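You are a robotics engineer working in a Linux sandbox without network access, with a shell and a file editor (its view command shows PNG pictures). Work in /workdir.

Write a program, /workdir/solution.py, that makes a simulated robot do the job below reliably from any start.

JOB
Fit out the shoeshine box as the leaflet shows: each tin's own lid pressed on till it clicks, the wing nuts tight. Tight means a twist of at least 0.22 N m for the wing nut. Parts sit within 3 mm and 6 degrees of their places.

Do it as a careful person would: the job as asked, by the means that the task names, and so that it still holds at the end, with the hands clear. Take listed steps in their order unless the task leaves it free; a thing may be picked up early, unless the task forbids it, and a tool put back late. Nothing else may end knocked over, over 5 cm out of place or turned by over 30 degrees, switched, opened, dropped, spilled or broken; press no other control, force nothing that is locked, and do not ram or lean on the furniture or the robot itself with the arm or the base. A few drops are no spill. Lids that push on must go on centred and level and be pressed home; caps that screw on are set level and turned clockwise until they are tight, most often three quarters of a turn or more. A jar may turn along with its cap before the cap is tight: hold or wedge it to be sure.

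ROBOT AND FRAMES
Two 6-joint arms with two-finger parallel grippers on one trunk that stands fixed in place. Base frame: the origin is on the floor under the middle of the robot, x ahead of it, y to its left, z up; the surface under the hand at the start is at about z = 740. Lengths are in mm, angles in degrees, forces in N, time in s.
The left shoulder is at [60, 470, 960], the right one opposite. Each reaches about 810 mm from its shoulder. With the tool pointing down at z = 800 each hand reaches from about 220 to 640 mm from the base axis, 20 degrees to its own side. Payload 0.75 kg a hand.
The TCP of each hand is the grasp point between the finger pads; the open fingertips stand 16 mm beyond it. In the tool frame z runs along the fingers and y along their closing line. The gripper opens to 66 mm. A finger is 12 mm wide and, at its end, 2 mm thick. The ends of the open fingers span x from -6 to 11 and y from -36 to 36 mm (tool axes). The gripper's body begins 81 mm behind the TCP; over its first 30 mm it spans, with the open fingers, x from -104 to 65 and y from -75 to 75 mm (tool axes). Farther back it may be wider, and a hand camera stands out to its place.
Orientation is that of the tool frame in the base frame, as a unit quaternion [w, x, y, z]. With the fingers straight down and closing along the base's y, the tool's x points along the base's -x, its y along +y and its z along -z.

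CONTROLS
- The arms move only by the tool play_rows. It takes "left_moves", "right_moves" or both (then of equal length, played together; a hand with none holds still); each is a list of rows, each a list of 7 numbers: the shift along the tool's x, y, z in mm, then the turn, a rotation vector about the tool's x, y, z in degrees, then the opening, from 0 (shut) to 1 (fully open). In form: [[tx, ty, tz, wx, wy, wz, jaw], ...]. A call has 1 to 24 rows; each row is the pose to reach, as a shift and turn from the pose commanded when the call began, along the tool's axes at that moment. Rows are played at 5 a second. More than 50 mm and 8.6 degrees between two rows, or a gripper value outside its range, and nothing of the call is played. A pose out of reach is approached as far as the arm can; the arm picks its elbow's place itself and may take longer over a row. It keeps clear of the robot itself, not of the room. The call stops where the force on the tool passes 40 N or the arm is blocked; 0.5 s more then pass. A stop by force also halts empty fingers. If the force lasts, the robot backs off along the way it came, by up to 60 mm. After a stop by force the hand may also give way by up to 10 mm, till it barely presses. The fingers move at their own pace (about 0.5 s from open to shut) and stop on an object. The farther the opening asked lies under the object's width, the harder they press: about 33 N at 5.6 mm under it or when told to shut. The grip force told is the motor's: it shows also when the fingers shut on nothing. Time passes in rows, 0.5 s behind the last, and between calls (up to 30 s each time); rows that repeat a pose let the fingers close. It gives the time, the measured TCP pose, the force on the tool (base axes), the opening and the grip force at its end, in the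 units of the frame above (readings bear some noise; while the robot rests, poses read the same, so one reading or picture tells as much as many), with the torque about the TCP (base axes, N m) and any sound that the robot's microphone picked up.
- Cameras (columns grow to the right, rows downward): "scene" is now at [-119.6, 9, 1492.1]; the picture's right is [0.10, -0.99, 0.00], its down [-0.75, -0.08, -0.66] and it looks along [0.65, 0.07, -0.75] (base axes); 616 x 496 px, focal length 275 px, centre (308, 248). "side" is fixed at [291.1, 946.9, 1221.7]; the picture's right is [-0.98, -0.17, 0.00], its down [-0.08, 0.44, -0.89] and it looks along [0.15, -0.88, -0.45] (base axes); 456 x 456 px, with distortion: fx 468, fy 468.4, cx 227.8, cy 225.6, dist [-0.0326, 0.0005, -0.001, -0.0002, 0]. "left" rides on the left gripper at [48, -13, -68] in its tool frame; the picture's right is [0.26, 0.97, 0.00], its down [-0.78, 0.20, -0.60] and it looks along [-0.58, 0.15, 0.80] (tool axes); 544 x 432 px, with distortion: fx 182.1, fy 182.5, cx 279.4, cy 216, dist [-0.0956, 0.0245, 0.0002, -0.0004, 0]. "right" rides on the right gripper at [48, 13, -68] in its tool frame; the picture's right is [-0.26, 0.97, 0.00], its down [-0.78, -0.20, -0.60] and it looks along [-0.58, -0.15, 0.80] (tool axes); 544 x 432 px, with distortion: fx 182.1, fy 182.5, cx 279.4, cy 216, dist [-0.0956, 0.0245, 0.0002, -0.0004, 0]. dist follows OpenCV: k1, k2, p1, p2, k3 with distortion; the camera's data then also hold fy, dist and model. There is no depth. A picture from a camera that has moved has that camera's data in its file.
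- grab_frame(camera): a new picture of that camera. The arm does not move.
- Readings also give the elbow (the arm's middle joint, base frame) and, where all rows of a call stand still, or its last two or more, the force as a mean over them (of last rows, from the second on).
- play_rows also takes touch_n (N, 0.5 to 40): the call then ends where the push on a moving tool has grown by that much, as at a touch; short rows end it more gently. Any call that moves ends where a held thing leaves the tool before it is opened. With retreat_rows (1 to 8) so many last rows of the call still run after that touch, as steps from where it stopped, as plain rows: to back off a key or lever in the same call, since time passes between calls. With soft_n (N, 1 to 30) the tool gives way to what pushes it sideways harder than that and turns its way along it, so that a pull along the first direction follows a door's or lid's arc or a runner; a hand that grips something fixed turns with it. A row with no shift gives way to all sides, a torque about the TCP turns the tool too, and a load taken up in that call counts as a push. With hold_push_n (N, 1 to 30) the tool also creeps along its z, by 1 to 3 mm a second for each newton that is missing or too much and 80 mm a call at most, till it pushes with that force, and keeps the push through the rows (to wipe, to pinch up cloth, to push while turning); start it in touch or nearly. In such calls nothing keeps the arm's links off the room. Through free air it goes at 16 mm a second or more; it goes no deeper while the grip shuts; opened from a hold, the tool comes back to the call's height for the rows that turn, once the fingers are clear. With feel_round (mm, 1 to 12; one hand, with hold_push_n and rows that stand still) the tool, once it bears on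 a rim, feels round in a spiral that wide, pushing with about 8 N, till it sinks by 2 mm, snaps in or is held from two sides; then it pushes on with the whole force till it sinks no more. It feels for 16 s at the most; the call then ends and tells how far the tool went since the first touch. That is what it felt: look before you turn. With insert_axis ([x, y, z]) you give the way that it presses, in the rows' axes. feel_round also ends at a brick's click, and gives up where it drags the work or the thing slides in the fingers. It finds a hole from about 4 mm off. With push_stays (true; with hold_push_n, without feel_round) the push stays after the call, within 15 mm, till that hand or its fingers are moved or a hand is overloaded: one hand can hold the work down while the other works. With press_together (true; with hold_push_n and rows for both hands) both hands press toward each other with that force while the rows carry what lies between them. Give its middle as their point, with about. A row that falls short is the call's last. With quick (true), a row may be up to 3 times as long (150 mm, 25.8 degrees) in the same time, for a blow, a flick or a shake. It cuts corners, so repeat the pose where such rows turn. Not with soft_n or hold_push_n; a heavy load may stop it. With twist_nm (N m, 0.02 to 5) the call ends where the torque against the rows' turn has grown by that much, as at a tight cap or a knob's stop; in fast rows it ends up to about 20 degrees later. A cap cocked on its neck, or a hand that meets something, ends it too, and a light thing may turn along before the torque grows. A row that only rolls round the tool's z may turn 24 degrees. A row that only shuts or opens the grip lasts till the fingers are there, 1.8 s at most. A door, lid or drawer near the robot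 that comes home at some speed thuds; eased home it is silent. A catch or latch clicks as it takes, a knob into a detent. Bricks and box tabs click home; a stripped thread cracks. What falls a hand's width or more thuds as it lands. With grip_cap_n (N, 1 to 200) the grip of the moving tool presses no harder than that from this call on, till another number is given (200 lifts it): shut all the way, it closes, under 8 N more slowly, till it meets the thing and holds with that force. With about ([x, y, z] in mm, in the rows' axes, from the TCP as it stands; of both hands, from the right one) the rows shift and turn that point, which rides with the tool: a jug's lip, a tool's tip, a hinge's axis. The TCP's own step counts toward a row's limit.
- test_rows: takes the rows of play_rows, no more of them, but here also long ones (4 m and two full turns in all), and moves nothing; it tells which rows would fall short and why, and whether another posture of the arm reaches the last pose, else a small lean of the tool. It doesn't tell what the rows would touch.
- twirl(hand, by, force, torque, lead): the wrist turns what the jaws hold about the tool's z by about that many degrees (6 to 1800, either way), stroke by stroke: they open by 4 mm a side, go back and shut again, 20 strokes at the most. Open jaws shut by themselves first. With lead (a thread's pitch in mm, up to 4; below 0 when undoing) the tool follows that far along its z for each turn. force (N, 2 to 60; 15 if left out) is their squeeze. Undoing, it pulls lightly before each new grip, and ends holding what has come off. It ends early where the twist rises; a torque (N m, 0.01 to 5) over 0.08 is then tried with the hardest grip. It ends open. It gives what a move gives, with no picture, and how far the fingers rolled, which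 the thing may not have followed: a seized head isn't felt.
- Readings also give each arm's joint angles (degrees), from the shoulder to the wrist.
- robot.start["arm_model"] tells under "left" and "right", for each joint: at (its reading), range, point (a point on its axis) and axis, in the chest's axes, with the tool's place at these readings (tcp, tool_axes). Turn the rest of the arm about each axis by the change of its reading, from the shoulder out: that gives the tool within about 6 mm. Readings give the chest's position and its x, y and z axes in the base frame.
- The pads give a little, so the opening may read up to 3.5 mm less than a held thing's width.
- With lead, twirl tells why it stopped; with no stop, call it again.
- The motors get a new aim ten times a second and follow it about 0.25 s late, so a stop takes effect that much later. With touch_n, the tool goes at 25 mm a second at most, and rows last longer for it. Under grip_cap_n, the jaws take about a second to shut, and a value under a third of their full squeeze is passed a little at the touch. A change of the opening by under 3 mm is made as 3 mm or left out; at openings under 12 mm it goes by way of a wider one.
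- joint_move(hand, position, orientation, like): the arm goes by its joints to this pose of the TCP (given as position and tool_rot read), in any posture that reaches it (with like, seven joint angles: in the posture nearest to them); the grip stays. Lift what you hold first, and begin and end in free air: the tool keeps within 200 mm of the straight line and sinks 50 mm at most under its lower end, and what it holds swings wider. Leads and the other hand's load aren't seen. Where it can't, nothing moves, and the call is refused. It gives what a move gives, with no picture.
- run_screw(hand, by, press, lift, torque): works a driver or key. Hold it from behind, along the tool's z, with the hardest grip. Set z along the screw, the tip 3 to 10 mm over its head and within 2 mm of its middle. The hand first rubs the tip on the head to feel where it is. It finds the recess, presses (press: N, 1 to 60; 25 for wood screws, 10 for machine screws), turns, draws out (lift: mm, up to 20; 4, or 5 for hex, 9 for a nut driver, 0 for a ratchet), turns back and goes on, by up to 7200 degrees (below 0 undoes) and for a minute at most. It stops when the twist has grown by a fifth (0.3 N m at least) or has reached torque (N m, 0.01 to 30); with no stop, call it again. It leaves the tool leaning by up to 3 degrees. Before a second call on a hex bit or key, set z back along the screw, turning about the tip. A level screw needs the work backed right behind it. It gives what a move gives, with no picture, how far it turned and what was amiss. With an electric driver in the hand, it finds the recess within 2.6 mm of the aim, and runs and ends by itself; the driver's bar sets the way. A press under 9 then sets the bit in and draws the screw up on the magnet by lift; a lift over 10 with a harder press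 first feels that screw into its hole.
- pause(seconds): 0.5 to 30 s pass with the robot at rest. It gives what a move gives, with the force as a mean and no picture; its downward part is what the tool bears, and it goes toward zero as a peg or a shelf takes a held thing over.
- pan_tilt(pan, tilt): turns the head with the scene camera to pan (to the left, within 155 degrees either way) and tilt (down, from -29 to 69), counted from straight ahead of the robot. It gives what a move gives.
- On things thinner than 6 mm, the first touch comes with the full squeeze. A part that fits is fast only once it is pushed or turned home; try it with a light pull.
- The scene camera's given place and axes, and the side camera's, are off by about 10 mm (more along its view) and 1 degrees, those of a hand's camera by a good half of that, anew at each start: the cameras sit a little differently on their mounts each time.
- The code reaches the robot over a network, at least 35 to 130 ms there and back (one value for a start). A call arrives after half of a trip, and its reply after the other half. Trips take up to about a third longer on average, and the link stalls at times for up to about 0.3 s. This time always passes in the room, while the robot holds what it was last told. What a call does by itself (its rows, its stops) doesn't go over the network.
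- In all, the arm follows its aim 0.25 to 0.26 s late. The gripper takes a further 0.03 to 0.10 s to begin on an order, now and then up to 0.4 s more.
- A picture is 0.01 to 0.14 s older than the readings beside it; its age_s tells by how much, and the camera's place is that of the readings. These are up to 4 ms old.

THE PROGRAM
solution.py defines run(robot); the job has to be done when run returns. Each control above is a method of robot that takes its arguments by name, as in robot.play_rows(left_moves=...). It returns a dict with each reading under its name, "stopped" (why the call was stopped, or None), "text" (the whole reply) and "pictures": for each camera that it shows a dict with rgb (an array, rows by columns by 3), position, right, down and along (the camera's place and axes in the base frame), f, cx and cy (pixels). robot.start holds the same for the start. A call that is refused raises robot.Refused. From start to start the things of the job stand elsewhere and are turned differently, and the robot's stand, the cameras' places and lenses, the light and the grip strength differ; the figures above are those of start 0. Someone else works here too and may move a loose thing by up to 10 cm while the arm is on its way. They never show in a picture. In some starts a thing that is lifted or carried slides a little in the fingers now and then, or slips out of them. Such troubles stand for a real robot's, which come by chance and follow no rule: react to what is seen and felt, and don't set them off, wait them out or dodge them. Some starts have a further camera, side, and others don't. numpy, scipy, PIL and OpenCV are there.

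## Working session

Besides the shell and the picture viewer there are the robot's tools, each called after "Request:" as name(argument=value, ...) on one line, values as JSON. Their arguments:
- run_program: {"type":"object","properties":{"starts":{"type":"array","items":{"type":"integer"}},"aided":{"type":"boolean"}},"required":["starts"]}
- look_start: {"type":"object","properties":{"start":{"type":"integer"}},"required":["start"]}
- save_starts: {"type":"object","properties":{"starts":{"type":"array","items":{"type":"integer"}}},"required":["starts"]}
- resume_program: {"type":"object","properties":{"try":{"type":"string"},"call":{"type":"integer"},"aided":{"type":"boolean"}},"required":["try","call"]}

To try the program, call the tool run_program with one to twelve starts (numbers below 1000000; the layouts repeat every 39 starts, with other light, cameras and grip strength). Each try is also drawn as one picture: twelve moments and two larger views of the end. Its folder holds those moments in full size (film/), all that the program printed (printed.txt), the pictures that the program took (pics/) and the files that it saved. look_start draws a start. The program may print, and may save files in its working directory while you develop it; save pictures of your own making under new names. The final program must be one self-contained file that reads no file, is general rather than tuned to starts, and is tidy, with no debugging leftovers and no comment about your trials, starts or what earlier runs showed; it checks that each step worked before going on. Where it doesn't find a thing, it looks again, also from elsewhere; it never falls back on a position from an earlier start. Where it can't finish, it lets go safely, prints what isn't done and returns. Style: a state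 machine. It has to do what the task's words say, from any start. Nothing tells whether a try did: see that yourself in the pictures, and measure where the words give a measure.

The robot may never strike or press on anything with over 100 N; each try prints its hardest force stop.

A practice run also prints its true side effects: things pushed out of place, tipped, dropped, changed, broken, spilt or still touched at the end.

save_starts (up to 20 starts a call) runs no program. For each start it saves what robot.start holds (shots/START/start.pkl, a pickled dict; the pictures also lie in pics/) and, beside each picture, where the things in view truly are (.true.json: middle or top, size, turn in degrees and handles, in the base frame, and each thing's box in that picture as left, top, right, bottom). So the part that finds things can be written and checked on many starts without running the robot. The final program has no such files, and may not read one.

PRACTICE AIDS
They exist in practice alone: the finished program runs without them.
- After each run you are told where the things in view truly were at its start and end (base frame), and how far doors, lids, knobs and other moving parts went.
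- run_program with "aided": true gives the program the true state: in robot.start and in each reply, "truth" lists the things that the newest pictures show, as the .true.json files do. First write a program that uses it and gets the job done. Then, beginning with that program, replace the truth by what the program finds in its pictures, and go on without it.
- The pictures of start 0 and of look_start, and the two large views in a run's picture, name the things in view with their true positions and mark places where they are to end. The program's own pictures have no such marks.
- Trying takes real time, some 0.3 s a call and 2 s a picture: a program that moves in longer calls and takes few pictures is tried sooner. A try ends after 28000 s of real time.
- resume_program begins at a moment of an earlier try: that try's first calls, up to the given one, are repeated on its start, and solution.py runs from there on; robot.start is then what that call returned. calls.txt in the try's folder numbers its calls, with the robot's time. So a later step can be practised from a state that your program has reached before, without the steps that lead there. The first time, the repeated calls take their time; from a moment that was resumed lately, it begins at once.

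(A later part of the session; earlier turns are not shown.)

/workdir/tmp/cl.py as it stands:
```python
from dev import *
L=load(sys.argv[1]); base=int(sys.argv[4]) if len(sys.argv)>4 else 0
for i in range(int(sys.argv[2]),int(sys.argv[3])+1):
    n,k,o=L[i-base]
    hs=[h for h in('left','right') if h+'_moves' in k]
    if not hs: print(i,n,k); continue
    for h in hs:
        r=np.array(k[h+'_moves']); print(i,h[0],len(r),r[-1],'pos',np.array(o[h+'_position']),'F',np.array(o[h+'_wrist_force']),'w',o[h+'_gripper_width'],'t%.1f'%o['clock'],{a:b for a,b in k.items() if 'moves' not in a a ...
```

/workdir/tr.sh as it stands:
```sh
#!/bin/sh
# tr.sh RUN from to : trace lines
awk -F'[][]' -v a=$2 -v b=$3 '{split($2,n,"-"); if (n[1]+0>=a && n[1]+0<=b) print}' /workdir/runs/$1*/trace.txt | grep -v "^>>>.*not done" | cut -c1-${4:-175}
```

```bash
cd /workdir && cat src/h_layout.py; cat exp/dbg.py exp/drop.py src/z_dev.py
```

```text
# ---------------------------------------------------------------- where the box and the parts are to go

FIXED_KINDS = ("table", "leaflet", "rack", "rest")
BOX_HALF = vec(153, 86)
STUD_HOLD, STUD_GRASP = vec(2.4, 0, 11), Grasp(None, 5.8)
NUT_REACH, HAUL_REACH, RELAY_COST = 562.0, 735.0, 5.0
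Landing = collections.namedtuple("Landing", "cost T blockers")
Haul = collections.namedtuple("Haul", "near far pull goal")


def reach(arm, point):
    return norm((point - SHOULDER[arm.hand])[:2])


def cheapest(plans):
    return min(filter(None, plans), key=lambda plan: plan.cost, default=None)


def footprint(thing):
    """Points on a thing's edges, as far as they are low enough to be in the box's way."""
    points = at(thing.T, thing.shape.probes)
    return points[points[:, 2] < TABLE_Z + STUD_Z]


def box_gap(T, points, end_margin=0.0):
    """How far points are from the box standing at T, seen from above."""
    over = abs(at(inv(T), points)[:, :2]) - BOX_HALF - vec(end_margin, 0)
    return float(np.linalg.norm(np.maximum(over, 0), axis=1).min())


def between(A, B, pace):
    """Poses after A up to B, about pace mm or a quarter as many degrees apart."""
    way, twist = B[:3, 3] - A[:3, 3], rotvec(A[:3, :3].T @ B[:3, :3])
    count = math.ceil(max(norm(way), 4 * norm(twist)) / pace + 1e-6)
    return [pose(A[:3, 3] + way * k / count, A[:3, :3] @ turn(twist * k / count)) for k in range(1, count + 1)]


class Layout:
    """Decides where the box is to stand, how it gets there, and by which hands and stops a part goes."""

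    def __init__(self, cell, planner):
        self.cell, self.planner, self.arms = cell, planner, list(cell.arms.values())
        self.box, self.bar = cell.first("box"), cell.first("bar")

    def standing(self):
        """What stands or lies on the table beside the box."""
        return [t for t in self.cell.things if t.known and not t.parent and t.kind not in ("table", "box")]

    def stud_ends(self, T):
        """For each arm the x, in the frame of the box at T, of the stud on its side."""
        return {arm: -SIDE[arm.hand] * STUD_X * np.sign(T[1, 0]) for arm in self.arms}

    def landings(self):
        """Poses for the box in which both hands reach into it and work its nuts from above, the best first."""
        across = 90 if abs(wrap(yaw_of(self.box.T) - 90)) < 55 else -90
        places = [flat(x, y, TABLE_Z, across + swing) for x in range(420, 520, 10) for y in range(-60, 90, 10)
                  for swing in range(-20, 26, 5)]
        shorts = [t for t in self.standing() if t.kind == "short"]
        prints, found = {thing: footprint(thing) for thing in self.standing()}, []
        for T in [self.box.T] + places:
            reaches = [reach(arm, at(T, (x, 0, 0))) for arm, x in self.stud_ends(T).items()]
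            if max(reaches) > NUT_REACH + 6 * (T is self.box.T):
                continue
            cost = sum((max(0.0, r - 510) / 30) ** 2 for r in reaches) + (wrap(yaw_of(T) - 90, 180) / 15) ** 2
            cost += ((T[1, 3] - 5) / 50) ** 2 + (max(0.0, T[0, 3] - 440) / (25 if across > 0 else 45)) ** 2
            if len(shorts) == 2:
                arm = min(self.arms, key=lambda arm: reach(arm, shorts[0].T[:3, 3]))
                wrist = at(T, (-CROSS_X * np.sign(self.stud_ends(T)[arm]), 150 * np.sign(T[1, 0]), 0))
                cost += min(14.0, (max(0.0, reach(arm, wrist) - 545) / 16) ** 2)
            blockers = []
            for thing, points in prints.items():
                gap = box_gap(T, points, 8 * (thing.kind in ROUND_KINDS))
                if thing.kind in FIXED_KINDS or thing.kind in DIVIDERS:
                    cost += 99 * (gap < 10) + (thing.kind == "long") * (max(0.0, 90 - gap) / 14) ** 2
                elif thing is self.bar:
                    blockers += [thing] * (gap < 12 or box_gap(T, at(thing.T, corners((-25, 25), (-27, 27), [0]))) < 31)
                elif gap < 24:
                    blockers.append(thing)
            cost += 3.0 * (T is not self.box.T) + sum({"bar": 5.0, "pad": 8.0}.get(t.kind, 1.5) for t in blockers)
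            if cost < 60:
                found.append(Landing(cost, T, blockers))
        return sorted(found, key=lambda landing: landing.cost)

    @staticmethod
    def stud_tool(arm, T, x, lean):
        """The tool's pose when it pinches the stud at x of the box at T, pointing away from its shoulder."""
        away = T[:3, :3].T @ (at(T, (x, 0, 0)) - SHOULDER[arm.hand])
        return T @ pose((x, 0, 135), leaning(math.degrees(math.atan2(away[1], away[0])), lean)) @ pose(-STUD_HOLD)

    def stud_path(self, arm, x, poses, leans):
        """Readings that keep a hand on a stud through these poses of the box; None if it can't."""
        path = [arm.joints(self.stud_tool(arm, T, x, lean)) for T, lean in zip(poses, leans)]
        return None if any(q is None for q in path) else path

    def stud_leans(self, arm, x, poses, firsts=range(0, 65, 5)):
        """How a hand on a stud is to lean through these poses of the box, as steadily as it can."""
        best, least = None, math.inf
        for first, last in itertools.product(firsts, range(0, 65, 5)):
            cost, leans = ((first - last) / 8) ** 2 + (first / 30) ** 2, np.linspace(first, last, len(poses))
            above = [raised(poses[0], 40)] if len(firsts) > 1 else [poses[0]]
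            path = cost < least and self.stud_path(arm, x, above + poses, np.r_[first, leans])
            if path and cost + max(map(strain, path)) < least:
                best, least = leans, cost + max(map(strain, path))
        if best is None:
            raise Trouble(f"the {arm.hand} hand can't follow the box")
        return best

    def touched(self, poses, margin):
        """The things that the box would come too near in these poses."""
        return [t for t in self.standing() if any(gap_between(self.box.shape, T, t.shape, t.T, margin) < margin for T in poses)]

    def haul(self, goal):
        """The box's way to goal. If its far stud is out of reach, its near end is lifted and drawn in first."""
        start, ends = self.box.T, self.stud_ends(goal)
        near, far = sorted(self.arms, key=lambda arm: at(start, (ends[arm], 0, 0))[0])
        inward = start[:3, 0] * np.sign(ends[near])
        draw = next(d for d in range(0, 400, 10) if reach(far, at(start, (ends[far], 0, 0)) + inward * d) < HAUL_REACH
                    or at(start, (ends[near], 0, 0))[0] + inward[0] * d < 250)
        pull, heel = [start], pose((BOX_HALF[0] * np.sign(ends[far]), 0, 0))
        for tilt in (5, 8, 11, 14) if draw else ():
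            tipped = start @ heel @ pose(R=ry(tilt * np.sign(ends[far]))) @ inv(heel)
            pull = [start] + between(start, tipped, 8) + between(tipped, shifted(tipped, inward * draw), 12)
            if not self.touched(pull[len(pull) // 3:], 7):
                break
        return Haul((near, ends[near]), (far, ends[far]), pull, goal)

    def carry(self, start, goal):
        """The box's poses from start to goal, lifted no higher than it takes to clear what is in between."""
        for lift in (10, 32, 55, 85, 115):
            up = flat(*start[:2, 3], max(TABLE_Z + lift, start[2, 3]), yaw_of(start))
            across = between(up, raised(goal, lift), 12)
            if not self.touched(across, 9):
                break
        down = between(across[-1], raised(goal, 8), 10) + between(raised(goal, 8), goal, 3)
        return between(start, up, 6) + across + down

    def spots(self, thing, keep_out):
        """Free places (x, y, z, yaw) on the table with their costs, outside the box's poses keep_out."""
        length, width = thing.shape.high[:2]
        radius = width if thing.kind in ("bar", "pad") else length
        yaws = range(0, 180, 10) if radius < length else [0]
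        spots = np.array(list(itertools.product(range(260, 720, 15), range(-570, 571, 15), [TABLE_Z], yaws)))
        along = np.linspace(radius - length, length - radius, 1 + int((length - radius) / 15))[:, None, None]
        points = spots[:, :3] + along * np.column_stack([np.cos(np.radians(spots[:, 3])), np.sin(np.radians(spots[:, 3])), 0 * spots[:, 3]])
        gaps = np.where((abs(at(inv(self.cell.first("table").T), points)[..., :2]) < TABLE_HALF - radius - 8).all(2), 60.0, 0)
        for shape, T in [(t.shape, t.T) for t in self.standing() if t is not thing] + [(self.box.shape, T) for T in keep_out]:
            over = abs(at(inv(T), points) - shape.middle)[..., :2] - (shape.high - shape.middle)[:2]
            gaps = np.minimum(gaps, np.linalg.norm(np.maximum(over, 0), axis=2) - radius - 14 * (shape is self.box.shape))
        free = gaps.min(0) > 16
        return spots[free], ((60 - gaps.min(0)[free]) / 25) ** 2

    @staticmethod
    def few(spots, costs, count):
        """Goals at the cheapest few of some places, well apart."""
        chosen = []
        for spot in spots[np.argsort(costs)[:2000]]:
            if len(chosen) < count and all(norm(spot - other) > 40 for other in chosen):
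                chosen.append(spot)
        return [Goal(None, flat(*spot)) for spot in chosen]

    @staticmethod
    def stretch(arm, spots, origin=None):
        """The cost of places far out in an arm's reach, or too near for a hand that leans to reach origin."""
        far = np.linalg.norm(spots[:, :2] - SHOULDER[arm.hand][:2], axis=1)
        least = 300 if origin is None or reach(arm, origin) < 650 else reach(arm, origin) - 110
        return (np.maximum(far - 540, 0) / 50) ** 2 + (np.maximum(least - far, 0) / 30) ** 2

    def direct(self, thing, goal, bound=25.0):
        return cheapest(self.planner.choose(arm, thing, goal, bound) for arm in self.arms)

    def aside(self, thing, keep_out, shunned=None):
        """A plan to stand a thing out of the box's way, and well away from shunned; failing that, to pick it up if it has fallen."""
        spots, costs = self.spots(thing, keep_out)
        costs = costs + np.linalg.norm(spots[:, :3] - thing.T[:3, 3], axis=1) / 120
        if shunned:
            costs += np.maximum(220 - np.linalg.norm(spots[:, :3] - shunned.T[:3, 3], axis=1), 0) / 25
        plans = []
        for arm in self.arms:
            if thing.kind not in DIVIDERS and self.planner.choose(arm, thing):
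                for goal in self.few(spots, costs + self.stretch(arm, spots, thing.T[:3, 3]), 6):
                    plans.append(self.planner.choose(arm, thing, goal))
                    if plans[-1] and plans[-1].cost < 4:
                        break
        return cheapest(plans) or (self.direct(thing, None) if thing.fallen else None)

    def make_way(self, thing, goal):
        """For a thing that no hand gets to its goal: the neighbour, or else the thing, to move first, with its plan."""
        others = [t for t in self.standing() if t is not thing and t.kind in GRASPS and t.kind not in DIVIDERS]
        for other in sorted(others, key=lambda t: gap_between(t.shape, t.T, thing.shape, thing.T, 300))[:4]:
            with other.imagined(None, None):
                helps = self.route(thing, goal)
            if helps and (plan := self.aside(other, [self.box.T], thing)):
                return other, plan
        return thing, self.aside(thing, [self.box.T], thing)

    def way_in(self, thing):
        """The free shift after which a thing that is too far out, or hemmed in, is easiest to take."""
        others, table = [t for t in self.standing() + [self.box] if t is not thing and t.known], self.cell.first("table")

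        def gap(T):
            return min(gap_between(thing.shape, T, t.shape, t.T, 12) for t in others)

        def cost(way):
            end = shifted(thing.T, way)
            if (abs((inv(table.T) @ end)[:2, 3]) > TABLE_HALF - 30).any() or min(map(gap, between(thing.T, end, 20))) < gap(thing.T) - 1:
                return math.inf
            arm = min(self.arms, key=lambda arm: reach(arm, end[:3, 3]))
            with thing.imagined(None, end):
                plan = self.planner.choose(arm, thing)
            return (plan.cost if plan else 30) + reach(arm, end[:3, 3]) / 40 + norm(way) / 60 - gap(end) / 4
        return min((rz(heading) @ EX * length for heading in range(0, 360, 30) for length in (35, 70)), key=cost)

    def put_away(self, arm, goals):
        """A plan to bring the held thing to the first of some goals that the hand gets it to, or else onto a free spot."""
        thing, held = arm.held, arm.grasp._replace(tool=inv(arm.held.local))
        if thing.kind == "short":
            goals = goals + self.free_slots()
        elif thing.kind != "long":
            spots, costs = self.spots(thing, [self.box.T] * self.box.known)
            goals = goals + self.few(spots, costs + np.linalg.norm(spots[:, :2] - thing.T[:2, 3], axis=1) / 120 + self.stretch(arm, spots), 12)
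        return next((Plan(place.cost, arm, arm.grasp, None, place, goal) for goal in goals
                     if (place := self.planner.placing(arm, thing, held, goal))), None)

    def free_slots(self):
        taken = [t.T for t in self.cell.things if t.kind == "short" and t.known and t.parent is self.box]
        slots = [Goal(self.box, flat(x, 0, DECK_Z, 90)) for x in (-CROSS_X, CROSS_X) if self.box.known]
        return [slot for slot in slots if all(norm((slot.T - T)[:3, 3]) > 30 for T in taken)]

    def stops(self, thing, giver, taker):
        """Places where one hand may leave a thing for another, or for itself to take it anew."""
        if thing.kind == "short":
            return self.free_slots()
        if thing.kind in ("long", "bar"):
            return []
        spots, costs = self.spots(thing, [self.box.T])
        if self.bar.known and (thing.kind == "nut" or not self.bar.parent and thing.kind in ("tin", "lid", "bottle")):
            on_bar = at(self.bar.T, [(x, 0, BAR_HEIGHT) for x in (-100, -70, -20, 0, 20, 70, 100)])
            spots, costs = np.vstack([spots, np.pad(on_bar, ((0, 0), (0, 1)))]), np.r_[costs, np.ones(len(on_bar))]
        return self.few(spots, costs + self.stretch(giver, spots, thing.T[:3, 3]) + self.stretch(taker, spots), 5)

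    def route(self, thing, goal):
        """The plan for a thing's next leg: straight to its goal, or to a stop if that makes both ends much easier."""
        best = None if thing.fallen and goal.grasps else self.direct(thing, goal)
        if thing.fallen:
            return best or self.aside(thing, [self.box.T])
        least = best.cost if best else 40.0
        if least < RELAY_COST + (10 if thing.kind == "short" else 1):
            return best
        picks = {arm: self.planner.choose(arm, thing) for arm in self.arms}
        places = {arm: min((grasp.cost + stance.cost for grasp in goal.grasps or GRASPS[thing.kind]
                            if (stance := self.planner.placing(arm, thing, grasp, goal, least - RELAY_COST - grasp.cost))),
                           default=math.inf) for arm in self.arms}
        pairs = [(picks[giver].cost + places[taker] + RELAY_COST, giver, taker)
                 for giver in self.arms for taker in self.arms if picks[giver]]
        for floor, giver, taker in sorted(pairs, key=lambda pair: pair[0]):
            for stop in self.stops(thing, giver, taker) if floor < least - 1 else ():
                first = floor < least - 2 and self.planner.choose(giver, thing, stop, least - RELAY_COST - places[taker])
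                if first:
                    with thing.imagined(None, stop.T @ first.place.twin):
                        second = self.planner.choose(taker, thing, goal, least - RELAY_COST - first.cost)
                    if second:
                        best, least = first, first.cost + second.cost + RELAY_COST
        return best
def fs(f): return '-' if f is None else '%.2f/%.0f%s'%(f.score,f.amount,'W' if f.doubt[0]>1 else '')
def f1(v): return '('+' '.join('%.1f'%x for x in v)+')'
JOB=[None]
def true_of(job,thing):
    """truth of the thing: relative to box when in it"""
    R=job.cell.robot; c=at(thing.T,thing.shape.middle)
    ts=[t for t in R.last_truth if kind_of(t['name'])==thing.kind and (thing.colour is None or thing.colour in t['name'])]
    if not ts: return ''
    t=min(ts,key=lambda t:norm(vec(*t['centre'])-c)); b=[t for t in R.last_truth if 'box' in t['name']]
    if b and thing.parent is not None: return 'true in box %s tilt %s'%(f1(at(inv(tpose(b[0])),vec(*t['centre'][:2],t['foot_top_z'][0]))),t['tilt'])
    return 'true %s yaw %s tilt %s'%(t['centre'],t['yaw'],t['tilt'])
_advance=Job.advance
def _adv(self):
    JOB[0]=self; s=self.state; t=time.process_time()
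    if s.name in('PLAN','INSERT','VERIFY','MOVE_BOX','RECOVER'): keep(self)
    n=BASE[0]+len(LOG)-1; r=_advance(self); x=''
    if s.name=='PLAN' and r.name=='APPROACH':
        p=self.leg; x='%s at %s -> %s %s cost %.1f lean %.0f drop %s'%(self.thing.name,f1(self.thing.T[:3,3]),p.goal and ('box' if p.goal.parent else f1(p.goal.T[:3,3])),p.arm.hand,p.cost,180-tilt_of(p.grasp.tool),p.place and p.place.drop)
    if r.name=='MOVE_BOX': x='%s %.0f -> %s %.0f pull %d'%(f1(self.box.T[:2,3]),yaw_of(self.box.T),f1(self.haul.goal[:2,3]),yaw_of(self.haul.goal),len(self.haul.pull))
    if s.name=='MOVE_BOX' and self.box.known: x='%s %.1f %s'%(f1(self.box.T[:2,3]),yaw_of(self.box.T),true_of(self,self.box))
    if s.name in('SURVEY','LOOK_OVER','SEARCH'): x='missing %s'%[t.name for t in self.things if not t.known]*any(not t.known for t in self.things)
    if s.name in('VERIFY','SET_DOWN','SCREW','SLIDE') and self.thing.known: x='%s %s'%(f1(self.misfit(self.task)) if self.task.thing and self.task.thing.known else f1(self.thing.T[:3,3]),true_of(self,self.thing))
    note('== [%d-%d] t%.0f cpu%.0f %s -> %s %s'%(n,BASE[0]+len(LOG)-1,self.cell.robot.clock,time.process_time()-t,s.name,r.name,x))
    return r
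Job.advance=_adv
_m2=Cell.measure
FITS=[]
def _m3(self,view,thing,*a,**k):
    f=_m2(self,view,thing,*a,**k); FITS.append((thing,f)); return f
Cell.measure=_m3
_look=Cell.look
def _lk(self,arm,*things):
    if not things: return _look(self,arm)
    del FITS[:]; before=things[-1].local; r=_look(self,arm,*things); th=things[-1]; j=JOB[0]; x=''
    if j and th.parent and j.leg and th is j.thing and j.leg.goal and j.leg.goal.parent:
        o=inv(j.leg.goal.T)@th.T
        if norm(o[:2,3])<20: x='seat %s tilt %.1f'%(f1(o[:3,3]),tilt_of(o))
    say('  look',arm.hand[0] if arm else 'h',' '.join(t.kind+' '+fs(f) for t,f in FITS),'d',f1(unstep(inv(before)@th.local)),x,'w%.1f'%arm.width if arm else '')
    return r
Cell.look=_lk
_ver=Hands.verify
def _vf(self,th,b):
    del RATES[:]
    try: _ver(self,th,b)
    finally: say('  verify',th.kind,' '.join('%.2f'%r for r in RATES),'d',th.known and f1(unstep(inv(b)@th.local)))
RATES=[]
_rate=Finder.rate
def _rt(self,*a):
    r=_rate(self,*a); RATES.append(r[0]); return r
Finder.rate=_rt
Hands.verify=_vf
_find_all=Finder.find_all
def _fa(self,things,views,near=None):
    miss=[t for t in things if not t.known]; _find_all(self,things,views,near)
    if miss and JOB[0] and JOB[0].state.name!='SURVEY': say('  refind',[(t.name,t.known and f1(t.T[:2,3])) for t in miss])
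Finder.find_all=_fa
_tighten=Hands.tighten
def _tg(self,arm,idle):
    t0,q0=arm.twist,arm.q[5]; r=_tighten(self,arm,idle); say('  tighten idle %.2f from %.2f to %.2f in %.0f deg'%(idle,t0,arm.twist,arm.q[5]-q0),r); return r
Hands.tighten=_tg
def upgrade(job):
    job.finder.ghosts=getattr(job.finder,'ghosts',[])
    job.cell.sounds=getattr(job.cell,'sounds',[])
    job.hands.helper=getattr(job.hands,'helper',None)
    job.handed=getattr(job,'handed',False)
    for a in job.cell.arms.values(): a.grasp=getattr(a,'grasp',job.leg.grasp if job.leg else None)
    for t in job.cell.things: t.last=getattr(t,'last',None)
    for t in job.tasks:
        for k,v in dict(seat=t.goal.local,nudges=0,presses=0,first_sound=0).items():
            if not hasattr(t,k): setattr(t,k,v)
    return job
_locate=Finder.locate
def _lc(self,thing,views,near=None):
    t=time.process_time(); r=_locate(self,thing,views,near); R=self.cell.robot
    ts=[(q['centre'],q['tilt']) for q in R.last_truth if kind_of(q['name'])==thing.kind and (thing.colour is None or thing.colour in q['name'])]
    say('  locate',thing.name,len(views),'merit %.2f'%r[0],r[1] is not None and '%s tilt %.0f yaw %.0f'%(f1(at(r[1],thing.shape.middle)),tilt_of(r[1]),math.degrees(math.atan2(r[1][1,2],r[1][0,2]))),r[2],'cpu %.0f'%(time.process_time()-t),'true',ts); return r
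Finder.locate=_lc
def _wrap(name):
    f=getattr(Job,name)
    def g(self):
        try: return f(self)
        except Trouble: raise
        except Exception: traceback.print_exc(file=sys.stdout); note(traceback.format_exc()); raise
    setattr(Job,name,g)
for _s in State:
    if _s.name!='DONE': _wrap(_s.name.lower())
# practice only: let each kind of part fall once after it is picked, so as to exercise the recovery
_pick=Job.pick
DROPPED=collections.Counter()
def _dp(self):
    r=_pick(self); th=self.thing
    if r.name=='INSERT' and DROPPED[th.kind]<DROPS_WANTED.get(th.kind,0) and not self.handed:
        DROPPED[th.kind]+=1; arm=self.leg.arm; rng=np.random.default_rng(len(LOG))
        for _ in range(300):
            R=turn(rng.normal(0,22,3)*vec(1,1,2))@arm.T[:3,:3]; T=pose(arm.T[:3,3]+np.r_[rng.normal(0,30,2),rng.uniform(25,70)],R); q=arm.joints(T)
            if q is not None and 20<tilt_of(T@th.local) and self.planner.clearance(arm,q,66,self.planner.obstacles(arm),30,th)>25 and abs(T[1,3])<520 and T[0,3]>330: break
        else: print('no drop pose'); return r
        self.planner.travel(arm,T); arm.grip(66); th.lose(); print('DROPPED',th.name); self.hands.retreat(arm)
        return State.LOOK_OVER
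    return r
Job.pick=_dp


# ================================================================ DEV ONLY
import pickle, time, traceback, os, glob, sys
LOG = []
np.set_printoptions(precision=2, suppress=True, linewidth=200)
def _strip(o):
    o = dict(o)
    if 'pictures' in o: o['pictures'] = {k: {a: b for a, b in v.items() if a != 'rgb'} for k, v in o['pictures'].items() if k != 'side'}
    return o
class Rec:
    def __init__(s, r):
        s._r = r; s.start = dict(r.start); s.Refused = r.Refused; LOG.append(('start', {}, _strip(r.start))); s.seen = {}; s.last_truth = []; s.clock = 0; s.note(r.start)
    def note(s, o):
        if o.get('truth'): s.last_truth = o['truth']
        if 'clock' in o: s.clock = o['clock']
    def __getattr__(s, n):
        f = getattr(s._r, n)
        def g(**k):
            o = f(**k); LOG.append((n, k, _strip(o))); s.note(o)
            extra = [l for l in o['text'].split('\n') if l and not l.startswith(('clock', 'left_', 'right_', 'chest', 'head pan', 'left joints allow', 'right joints allow', 'taken', 'stops so far'))]
            if o.get('stopped') or extra: say('   !!', n, o.get('stopped'), extra)
            return o
        return g
BASE = [0]
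TRACE = []
def note(*a):
    if not TRACE: TRACE.append(open('trace.txt', 'w'))
    _print(*a, file=TRACE[0], flush=True)
_print = print
def print(*a, **k):
    _print('[%d]' % (BASE[0] + len(LOG) - 1), *a, **k); note('>>>', *a)
def say(*a): note('[%d]' % (BASE[0] + len(LOG) - 1), *a)
class _P(pickle.Pickler):
    def persistent_id(s, o):
        if o is Stance or o is Plan or o is Haul or o is Landing: return 'class ' + o.__name__
        if isinstance(o, State): return 'state ' + o.name
        if isinstance(o, Rec): return 'robot'
        if isinstance(o, type) and globals().get(o.__name__) is o and o.__module__ == __name__: return 'class ' + o.__name__
        if isinstance(o, Shape):
            for k, v in SHAPES.items():
                if v is o: return 'shape ' + k
class _U(pickle.Unpickler):
    def persistent_load(s, i):
        return s.robot if i == 'robot' else State[i[6:]] if i.startswith('state') else globals()[i[6:]] if i.startswith('class') else SHAPES[i[6:]]
def keep(state, label=''):
    n = BASE[0] + len(LOG) - 1
    with open('ck_%04d.pkl' % n, 'wb') as f: _P(f).dump(state)
    if label: say('checkpoint', label)
def restore(robot, tryname, n):
    BASE[0] = n
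    u = _U(open('/workdir/runs/%s/ck_%04d.pkl' % (tryname, n), 'rb')); u.robot = robot
    return u.load()
def run(robot):
    t = time.time(); c = time.process_time()
    try: main(Rec(robot))
    except BaseException: traceback.print_exc(file=sys.stdout)
    finally:
        print('calls', len(LOG), 'real %.0f cpu %.0f' % (time.time() - t, time.process_time() - c))
        pickle.dump(LOG, open('log.pkl', 'wb')); pickle.dump((BASE[0], ITEMS), open('items.pkl', 'wb'))
def kind_of(n):
    for w in ('box', 'long', 'short', 'lid', 'tin', 'bottle', 'dauber', 'bar', 'pad', 'nut'):
        if w in n: return w
def tpose(t): return flat(t['centre'][0], t['centre'][1], t['foot_top_z'][0], t['yaw'])
ITEMS = []
_measure = Cell.measure
def _logged(self, view, thing, *a, **k):
    fr = thing.frame().seen_from(view.frame())
    item = dict(call=view.call, name=thing.name, kind=thing.kind, T0=fr.T, spread=self.filter.spread(fr), cam=view.frame().T, held=isinstance(thing.parent, Arm),
                arm=view.arm and (view.arm.width, inv(view.frame().T) @ view.arm.T), others=[(t.kind, inv(view.frame().T) @ t.T) for t in self.things if t.known and t is not thing])
    f = _measure(self, view, thing, *a, **k)
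    item.update(T=f and f.T, score=f and f.score); ITEMS.append(item)
    return f
Cell.measure = _logged
_picture = Cell.picture
def _numbered(self, *a, **k):
    v = _picture(self, *a, **k); v.call = BASE[0] + len(LOG) - 1; return v
Cell.picture = _numbered
```

```bash
cd /workdir && ls runs | tail -5; grep "==\|>>>\|locate" runs/043_start145/trace.txt | cut -c1-260 | head -40; echo; ./tr.sh 043_start146 36 64 | cut -c1-260
```

```text
041_start135
042_start135
043_start144
043_start145
043_start146
== [0-21] t32 cpu22 SURVEY -> PLAN 
== [21-21] t32 cpu1 PLAN -> MOVE_BOX (515.7 39.3) -125 -> (450.0 50.0) -90 pull 1
== [21-41] t84 cpu2 MOVE_BOX -> LOOK_OVER (449.8 50.1) -90.2 true [444.0, 53.0, 815.0] yaw -90.0 tilt 0
== [41-44] t94 cpu0 LOOK_OVER -> PLAN 
== [44-44] t94 cpu1 PLAN -> PLAN 
== [44-44] t94 cpu0 PLAN -> APPROACH long divider at (460.4 -172.6 746.0) -> box right cost 5.6 lean 25 drop 0
== [44-46] t100 cpu0 APPROACH -> PICK 
>>> DROPPED long divider
== [46-55] t112 cpu0 PICK -> LOOK_OVER 
== [55-57] t117 cpu0 LOOK_OVER -> PLAN missing ['long divider']
== [57-57] t117 cpu0 PLAN -> TRACE 
[60]   locate long divider 2 merit 0.68 (497.3 -157.2 742.0) tilt 90 yaw 128 (3, 3, 0.7, 2, 2, 5) cpu 2 true [([480.0, -177.0, 773.0], 101)]
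[63]   locate long divider 3 merit 1.12 (484.3 -181.6 773.3) tilt 80 yaw -44 (5, 5, 5, 10, 10, 10) cpu 32 true [([480.0, -177.0, 773.0], 101)]
== [57-63] t131 cpu36 TRACE -> LOOK_OVER 
== [63-65] t167 cpu0 LOOK_OVER -> PLAN 
== [65-65] t167 cpu0 PLAN -> APPROACH long divider at (472.6 -168.5 771.0) -> None right cost 3.7 lean 90 drop None
== [65-67] t171 cpu0 APPROACH -> PICK 
== [67-76] t181 cpu0 PICK -> PLAN 
== [76-76] t181 cpu0 PLAN -> HAND_OVER 
== [76-94] t212 cpu2 HAND_OVER -> PLAN 
== [94-94] t212 cpu0 PLAN -> INSERT 
== [94-124] t262 cpu4 INSERT -> VERIFY 
== [124-125] t262 cpu1 VERIFY -> CHECK (0.2 0.0 0.1) true in box (-1.0 1.0 12.0) tilt 180
== [125-125] t262 cpu0 CHECK -> LOOK_OVER 
== [125-128] t268 cpu0 LOOK_OVER -> PLAN missing ['short divider']
== [128-128] t268 cpu0 PLAN -> TRACE 
[131]   locate short divider 2 merit 0.80 (551.0 -16.0 742.0) tilt 90 yaw -170 (3, 3, 0.7, 2, 2, 5) cpu 1 true [([455.0, -214.0, 764.0], 8), ([455.0, -254.0, 764.0], 0)]
[135]   locate short divider 3 merit 1.04 (461.3 -218.8 764.2) tilt 1 yaw -82 (5, 5, 5, 10, 10, 10) cpu 18 true [([455.0, -214.0, 764.0], 8), ([455.0, -254.0, 764.0], 0)]
[140]   locate short divider 4 merit 0.96 (459.7 -219.9 764.3) tilt 179 yaw -92 (5, 5, 5, 10, 10, 10) cpu 22 true [([455.0, -214.0, 764.0], 8), ([455.0, -254.0, 764.0], 0)]
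[142]   locate short divider 5 merit 1.03 (382.1 -334.7 759.2) tilt 88 yaw 90 (5, 5, 5, 10, 10, 10) cpu 27 true [([455.0, -214.0, 764.0], 8), ([455.0, -254.0, 764.0], 0)]
[144]   locate short divider 6 merit 1.04 (383.8 -335.2 760.3) tilt 89 yaw 90 (5, 5, 5, 10, 10, 10) cpu 31 true [([455.0, -214.0, 764.0], 8), ([455.0, -254.0, 764.0], 0)]
== [128-144] t374 cpu102 TRACE -> LOOK_OVER 
== [144-146] t407 cpu0 LOOK_OVER -> PLAN 
== [146-146] t407 cpu1 PLAN -> SLIDE 
>>> SLIDE: no fingertip gets at the short divider
== [146-146] t407 cpu2 SLIDE -> RECOVER (380.6 -352.4 759.7) true [455.0, -254.0, 764.0] yaw 0.0 tilt 0
== [146-146] t407 cpu0 RECOVER -> LOOK_OVER 
== [146-147] t407 cpu0 LOOK_OVER -> PLAN 
== [147-147] t407 cpu1 PLAN -> SLIDE 
>>> SLIDE: no fingertip gets at the short divider

[38]   look r box 0.76/47 d (0.1 -0.0 -0.0 0.0 0.0 -0.0)  w65.6
[38]   locate long divider 2 merit 0.68 (361.0 -204.9 742.3) tilt 91 yaw -171 (3, 3, 0.7, 2, 2, 5) cpu 2 true [([348.0, -201.0, 760.0], 90)]
[41]   look r box 0.83/302 d (-0.2 -0.1 -0.0 0.0 0.0 -0.0)  w65.6
[41]   locate long divider 3 merit 1.11 (352.0 -202.5 760.6) tilt 89 yaw -171 (5, 5, 5, 10, 10, 10) cpu 29 true [([348.0, -201.0, 760.0], 90)]
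[43]   look r box 0.78/268 d (-0.1 0.1 -0.0 -0.0 0.0 0.0)  w65.6
[43]   locate long divider 4 merit 1.24 (351.6 -202.4 760.9) tilt 91 yaw 9 (5, 5, 5, 10, 10, 10) cpu 42 true [([348.0, -201.0, 760.0], 90)]
== [43-45] t165 cpu0 LOOK_OVER -> PLAN 
== [45-45] t165 cpu0 PLAN -> APPROACH long divider at (334.0 -205.4 761.3) -> None right cost 2.8 lean 90 drop None
[47]   look r box - bar - long 0.94/85 d (0.0 -0.1 0.0 -0.1 0.0 0.0)  w51.7
== [45-47] t170 cpu0 APPROACH -> PICK 
[49]   look r long 0.94/86 d (-0.1 -0.0 0.0 -0.1 -0.0 0.0)  w50.8
[52]    !! play_rows stopped in row 3 (right hand): the force on the tool passed its limit at 40 N (the readings are from after the stop); the commanded pose is now the measur
[55]    !! play_rows stopped in row 3 (right hand): the force on the tool passed its limit at 40 N (the readings are from after the stop); the commanded pose is now the measur
[57]    !! play_rows stopped in row 4 (right hand): the force on the tool passed its limit at 40 N (the readings are from after the stop); the commanded pose is now the measur
[60]    !! play_rows stopped in row 3 (right hand): the force on the tool passed its limit at 40 N (the readings are from after the stop); the commanded pose is now the measur
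[61]    !! play_rows stopped in row 15 (right hand): the force on the tool passed its limit at 40 N (the readings are from after the stop); the commanded pose is now the measu
== [47-62] t191 cpu0 PICK -> RECOVER 
== [62-64] t194 cpu0 RECOVER -> LOOK_OVER 
== [64-66] t198 cpu0 LOOK_OVER -> PLAN 
```

```bash
cd /workdir && ./py tmp/cl.py 043_start146 46 62 | cut -c1-250; ls runs/043_start146/pics | head -80 | tr '\n' ' '; cat tmp/ov.py
```

```text
46 r 17 [-103.09  247.82  280.65   -6.59   15.63   81.69    0.79] pos [ 359.7 -276.8  806.1] F [-0.1 -0.1  2.4] w 51.7 t169.7   
47 grab_frame {'camera': 'right'}
48 r 2 [-6.32  2.25 17.52 -0.29  0.45  0.28  0.79] pos [ 360.2 -274.   795.2] F [-7.5 -2.6 23.4] w 50.8 t170.8   
49 grab_frame {'camera': 'right'}
50 r 3 [-2.22  4.7   3.63 -0.16 -0.32  0.25  0.79] pos [ 363.8 -272.5  794. ] F [-16.1  -5.9  31.5] w 50.2 t172.0   
51 r 3 [-5.06 -7.71  4.93  1.56 -0.5   0.85  0.79] pos [ 364.5 -273.4  793.8] F [-7.1 -2.5 34.4] w 51.0 t173.3   
52 r 3 [-1.98 -1.37  2.18  0.41 -0.25  0.53  0.79] pos [ 366.  -278.9  794. ] F [-1.3 -1.6  6.2] w 51.3 t174.8  stopped in row 3 (right hand): the force 
53 r 3 [-1.52 -9.03 12.72  1.83 -0.82  0.52  0.79] pos [ 366.4 -278.2  793.7] F [-0.5 -4.2 22. ] w 51.2 t175.9   
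54 r 3 [-0.1  -5.74  7.64  1.28 -0.47  0.23  0.79] pos [ 366.5 -278.5  793.4] F [-5.6 -7.4 30.7] w 51.3 t177.1   
55 r 3 [-1.49 -4.82 11.11  1.28 -0.08 -0.18  0.79] pos [ 367.5 -277.1  793.9] F [-0.5 -0.2  4.1] w 51.3 t178.3  stopped in row 3 (right hand): the force 
56 r 4 [ -4.31 -10.92  16.21   2.29  -1.15  -0.63   0.79] pos [ 367.8 -277.7  793.4] F [-6.  -6.4 26. ] w 51.3 t179.6   
57 r 4 [-1.32 -7.3  11.27  1.69 -0.59 -0.25  0.79] pos [ 368.9 -276.6  793.4] F [-0.6 -0.9  4.6] w 51.3 t181.1  stopped in row 4 (right hand): the force 
58 r 4 [ -4.27 -13.79  15.54   3.18  -1.07   0.49   0.79] pos [ 369.  -277.4  793. ] F [ 0.  -3.1 24.2] w 51.5 t182.4   
59 r 4 [-1.39 -8.52 10.85  2.03 -0.66  0.17  0.79] pos [ 368.9 -277.5  792.8] F [-4.6 -7.2 36.9] w 51.7 t183.8   
60 r 4 [-0.93 -8.39 10.68  1.99 -0.65 -0.19  0.79] pos [ 369.3 -276.3  793.4] F [ 1.5 -0.1  5.1] w 51.3 t184.8  stopped in row 3 (right hand): the force 
61 r 15 [ -6.18 -12.84  23.77   2.62  -0.99   0.26   0.79] pos [ 371.5 -275.1  792.6] F [-0.1  0.4  6.3] w 51.3 t188.7  stopped in row 15 (right hand): the forc 
62 r 5 [0. 0. 0. 0. 0. 0. 0.] pos [ 371.9 -276.2  792.8] F [-1.4 -1.6  1. ] w 0.0 t190.7   
000_left.json 000_left.png 000_right.json 000_right.png 000_scene.json 000_scene.png 000_side.json 000_side.png 004_scene.json 004_scene.png 006_left.json 006_left.png 008_left.json 008_left.png 011_left.json 011_left.png 013_left.json 013_left.png 017_right.json 017_right.png 019_right.json 019_right.png 022_right.json 022_right.png 024_right.json 024_right.png 029_right.json 029_right.png 031_right.json 031_right.png 036_right.json 036_right.png 044_scene.json 044_scene.png 045_scene.json 045_scene.png 047_right.json 047_right.png 051_right.json 051_right.png 054_right.json 054_right.png 057_scene.json 057_scene.png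 059_right.json 059_right.png 061_right.json 061_right.png 081_scene.json 081_scene.png 083_right.json 083_right.png 085_right.json 085_right.png 095_right.json 095_right.png 099_right.json 099_right.png 100_left.json 100_left.png 102_right.json 102_right.png 103_left.json 103_left.png 105_right.json 105_right.png 106_left.json 106_left.png 113_left.json 113_left.png 115_left.json 115_left.png 117_left.json 117_left.png 119_left.json 119_left.png 124_left.json 124_left.png 125_right.json 125_right.png from dev import *
# ov.py RUN "calls" cols scale [kinds] : red = prior, green = fit
run=sys.argv[1]; calls=eval(sys.argv[2]); cols=int(sys.argv[3]); s=float(sys.argv[4]); kinds=sys.argv[5].split(',') if len(sys.argv)>5 else None
base,items=pickle.load(open(glob.glob(f'/workdir/runs/{run}*/items.pkl')[0],'rb')); P=pics(run,base); ims=[]
for c in calls:
    v=pic(P[c]); im=canvas(v,s); box=None
    for it in items:
        if it['call']!=c or kinds is None or it['kind'] not in kinds: continue
        sc=[(SHAPES[k],T,0.3) for k,T in it['others']]+([(fingers_shape(round(max(0,it['arm'][0]))),it['arm'][1],0.7)] if it['arm'] else [])
        if os.environ.get('PRIOR','1')=='1': draw(im,v,SHAPES[it['kind']],it['T0'],sc,(0,0,255))
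        if it['T'] is not None: draw(im,v,SHAPES[it['kind']],it['T'],sc,(0,255,0))
        box=v.project(at(it['T0'],SHAPES[it['kind']].middle[None]))[0]
    w=int(os.environ.get('CROP',0))
    if w and box is not None:
        u,vv=(box*s).astype(int); h=int(w*s); im=np.pad(im,((h,h),(h,h),(0,0)))[max(vv,0):max(vv,0)+2*h,max(u,0):max(u,0)+2*h]
    if 'scene' not in P[c]: im=flip(im)
    ims.append(label(im,c))
sheet(ims,cols)
```

```bash
cd /workdir && PRIOR=0 ./py tmp/ov.py 043_start146 "[45,47,49]" 3 1.0 long
```

```text
(no output)
```

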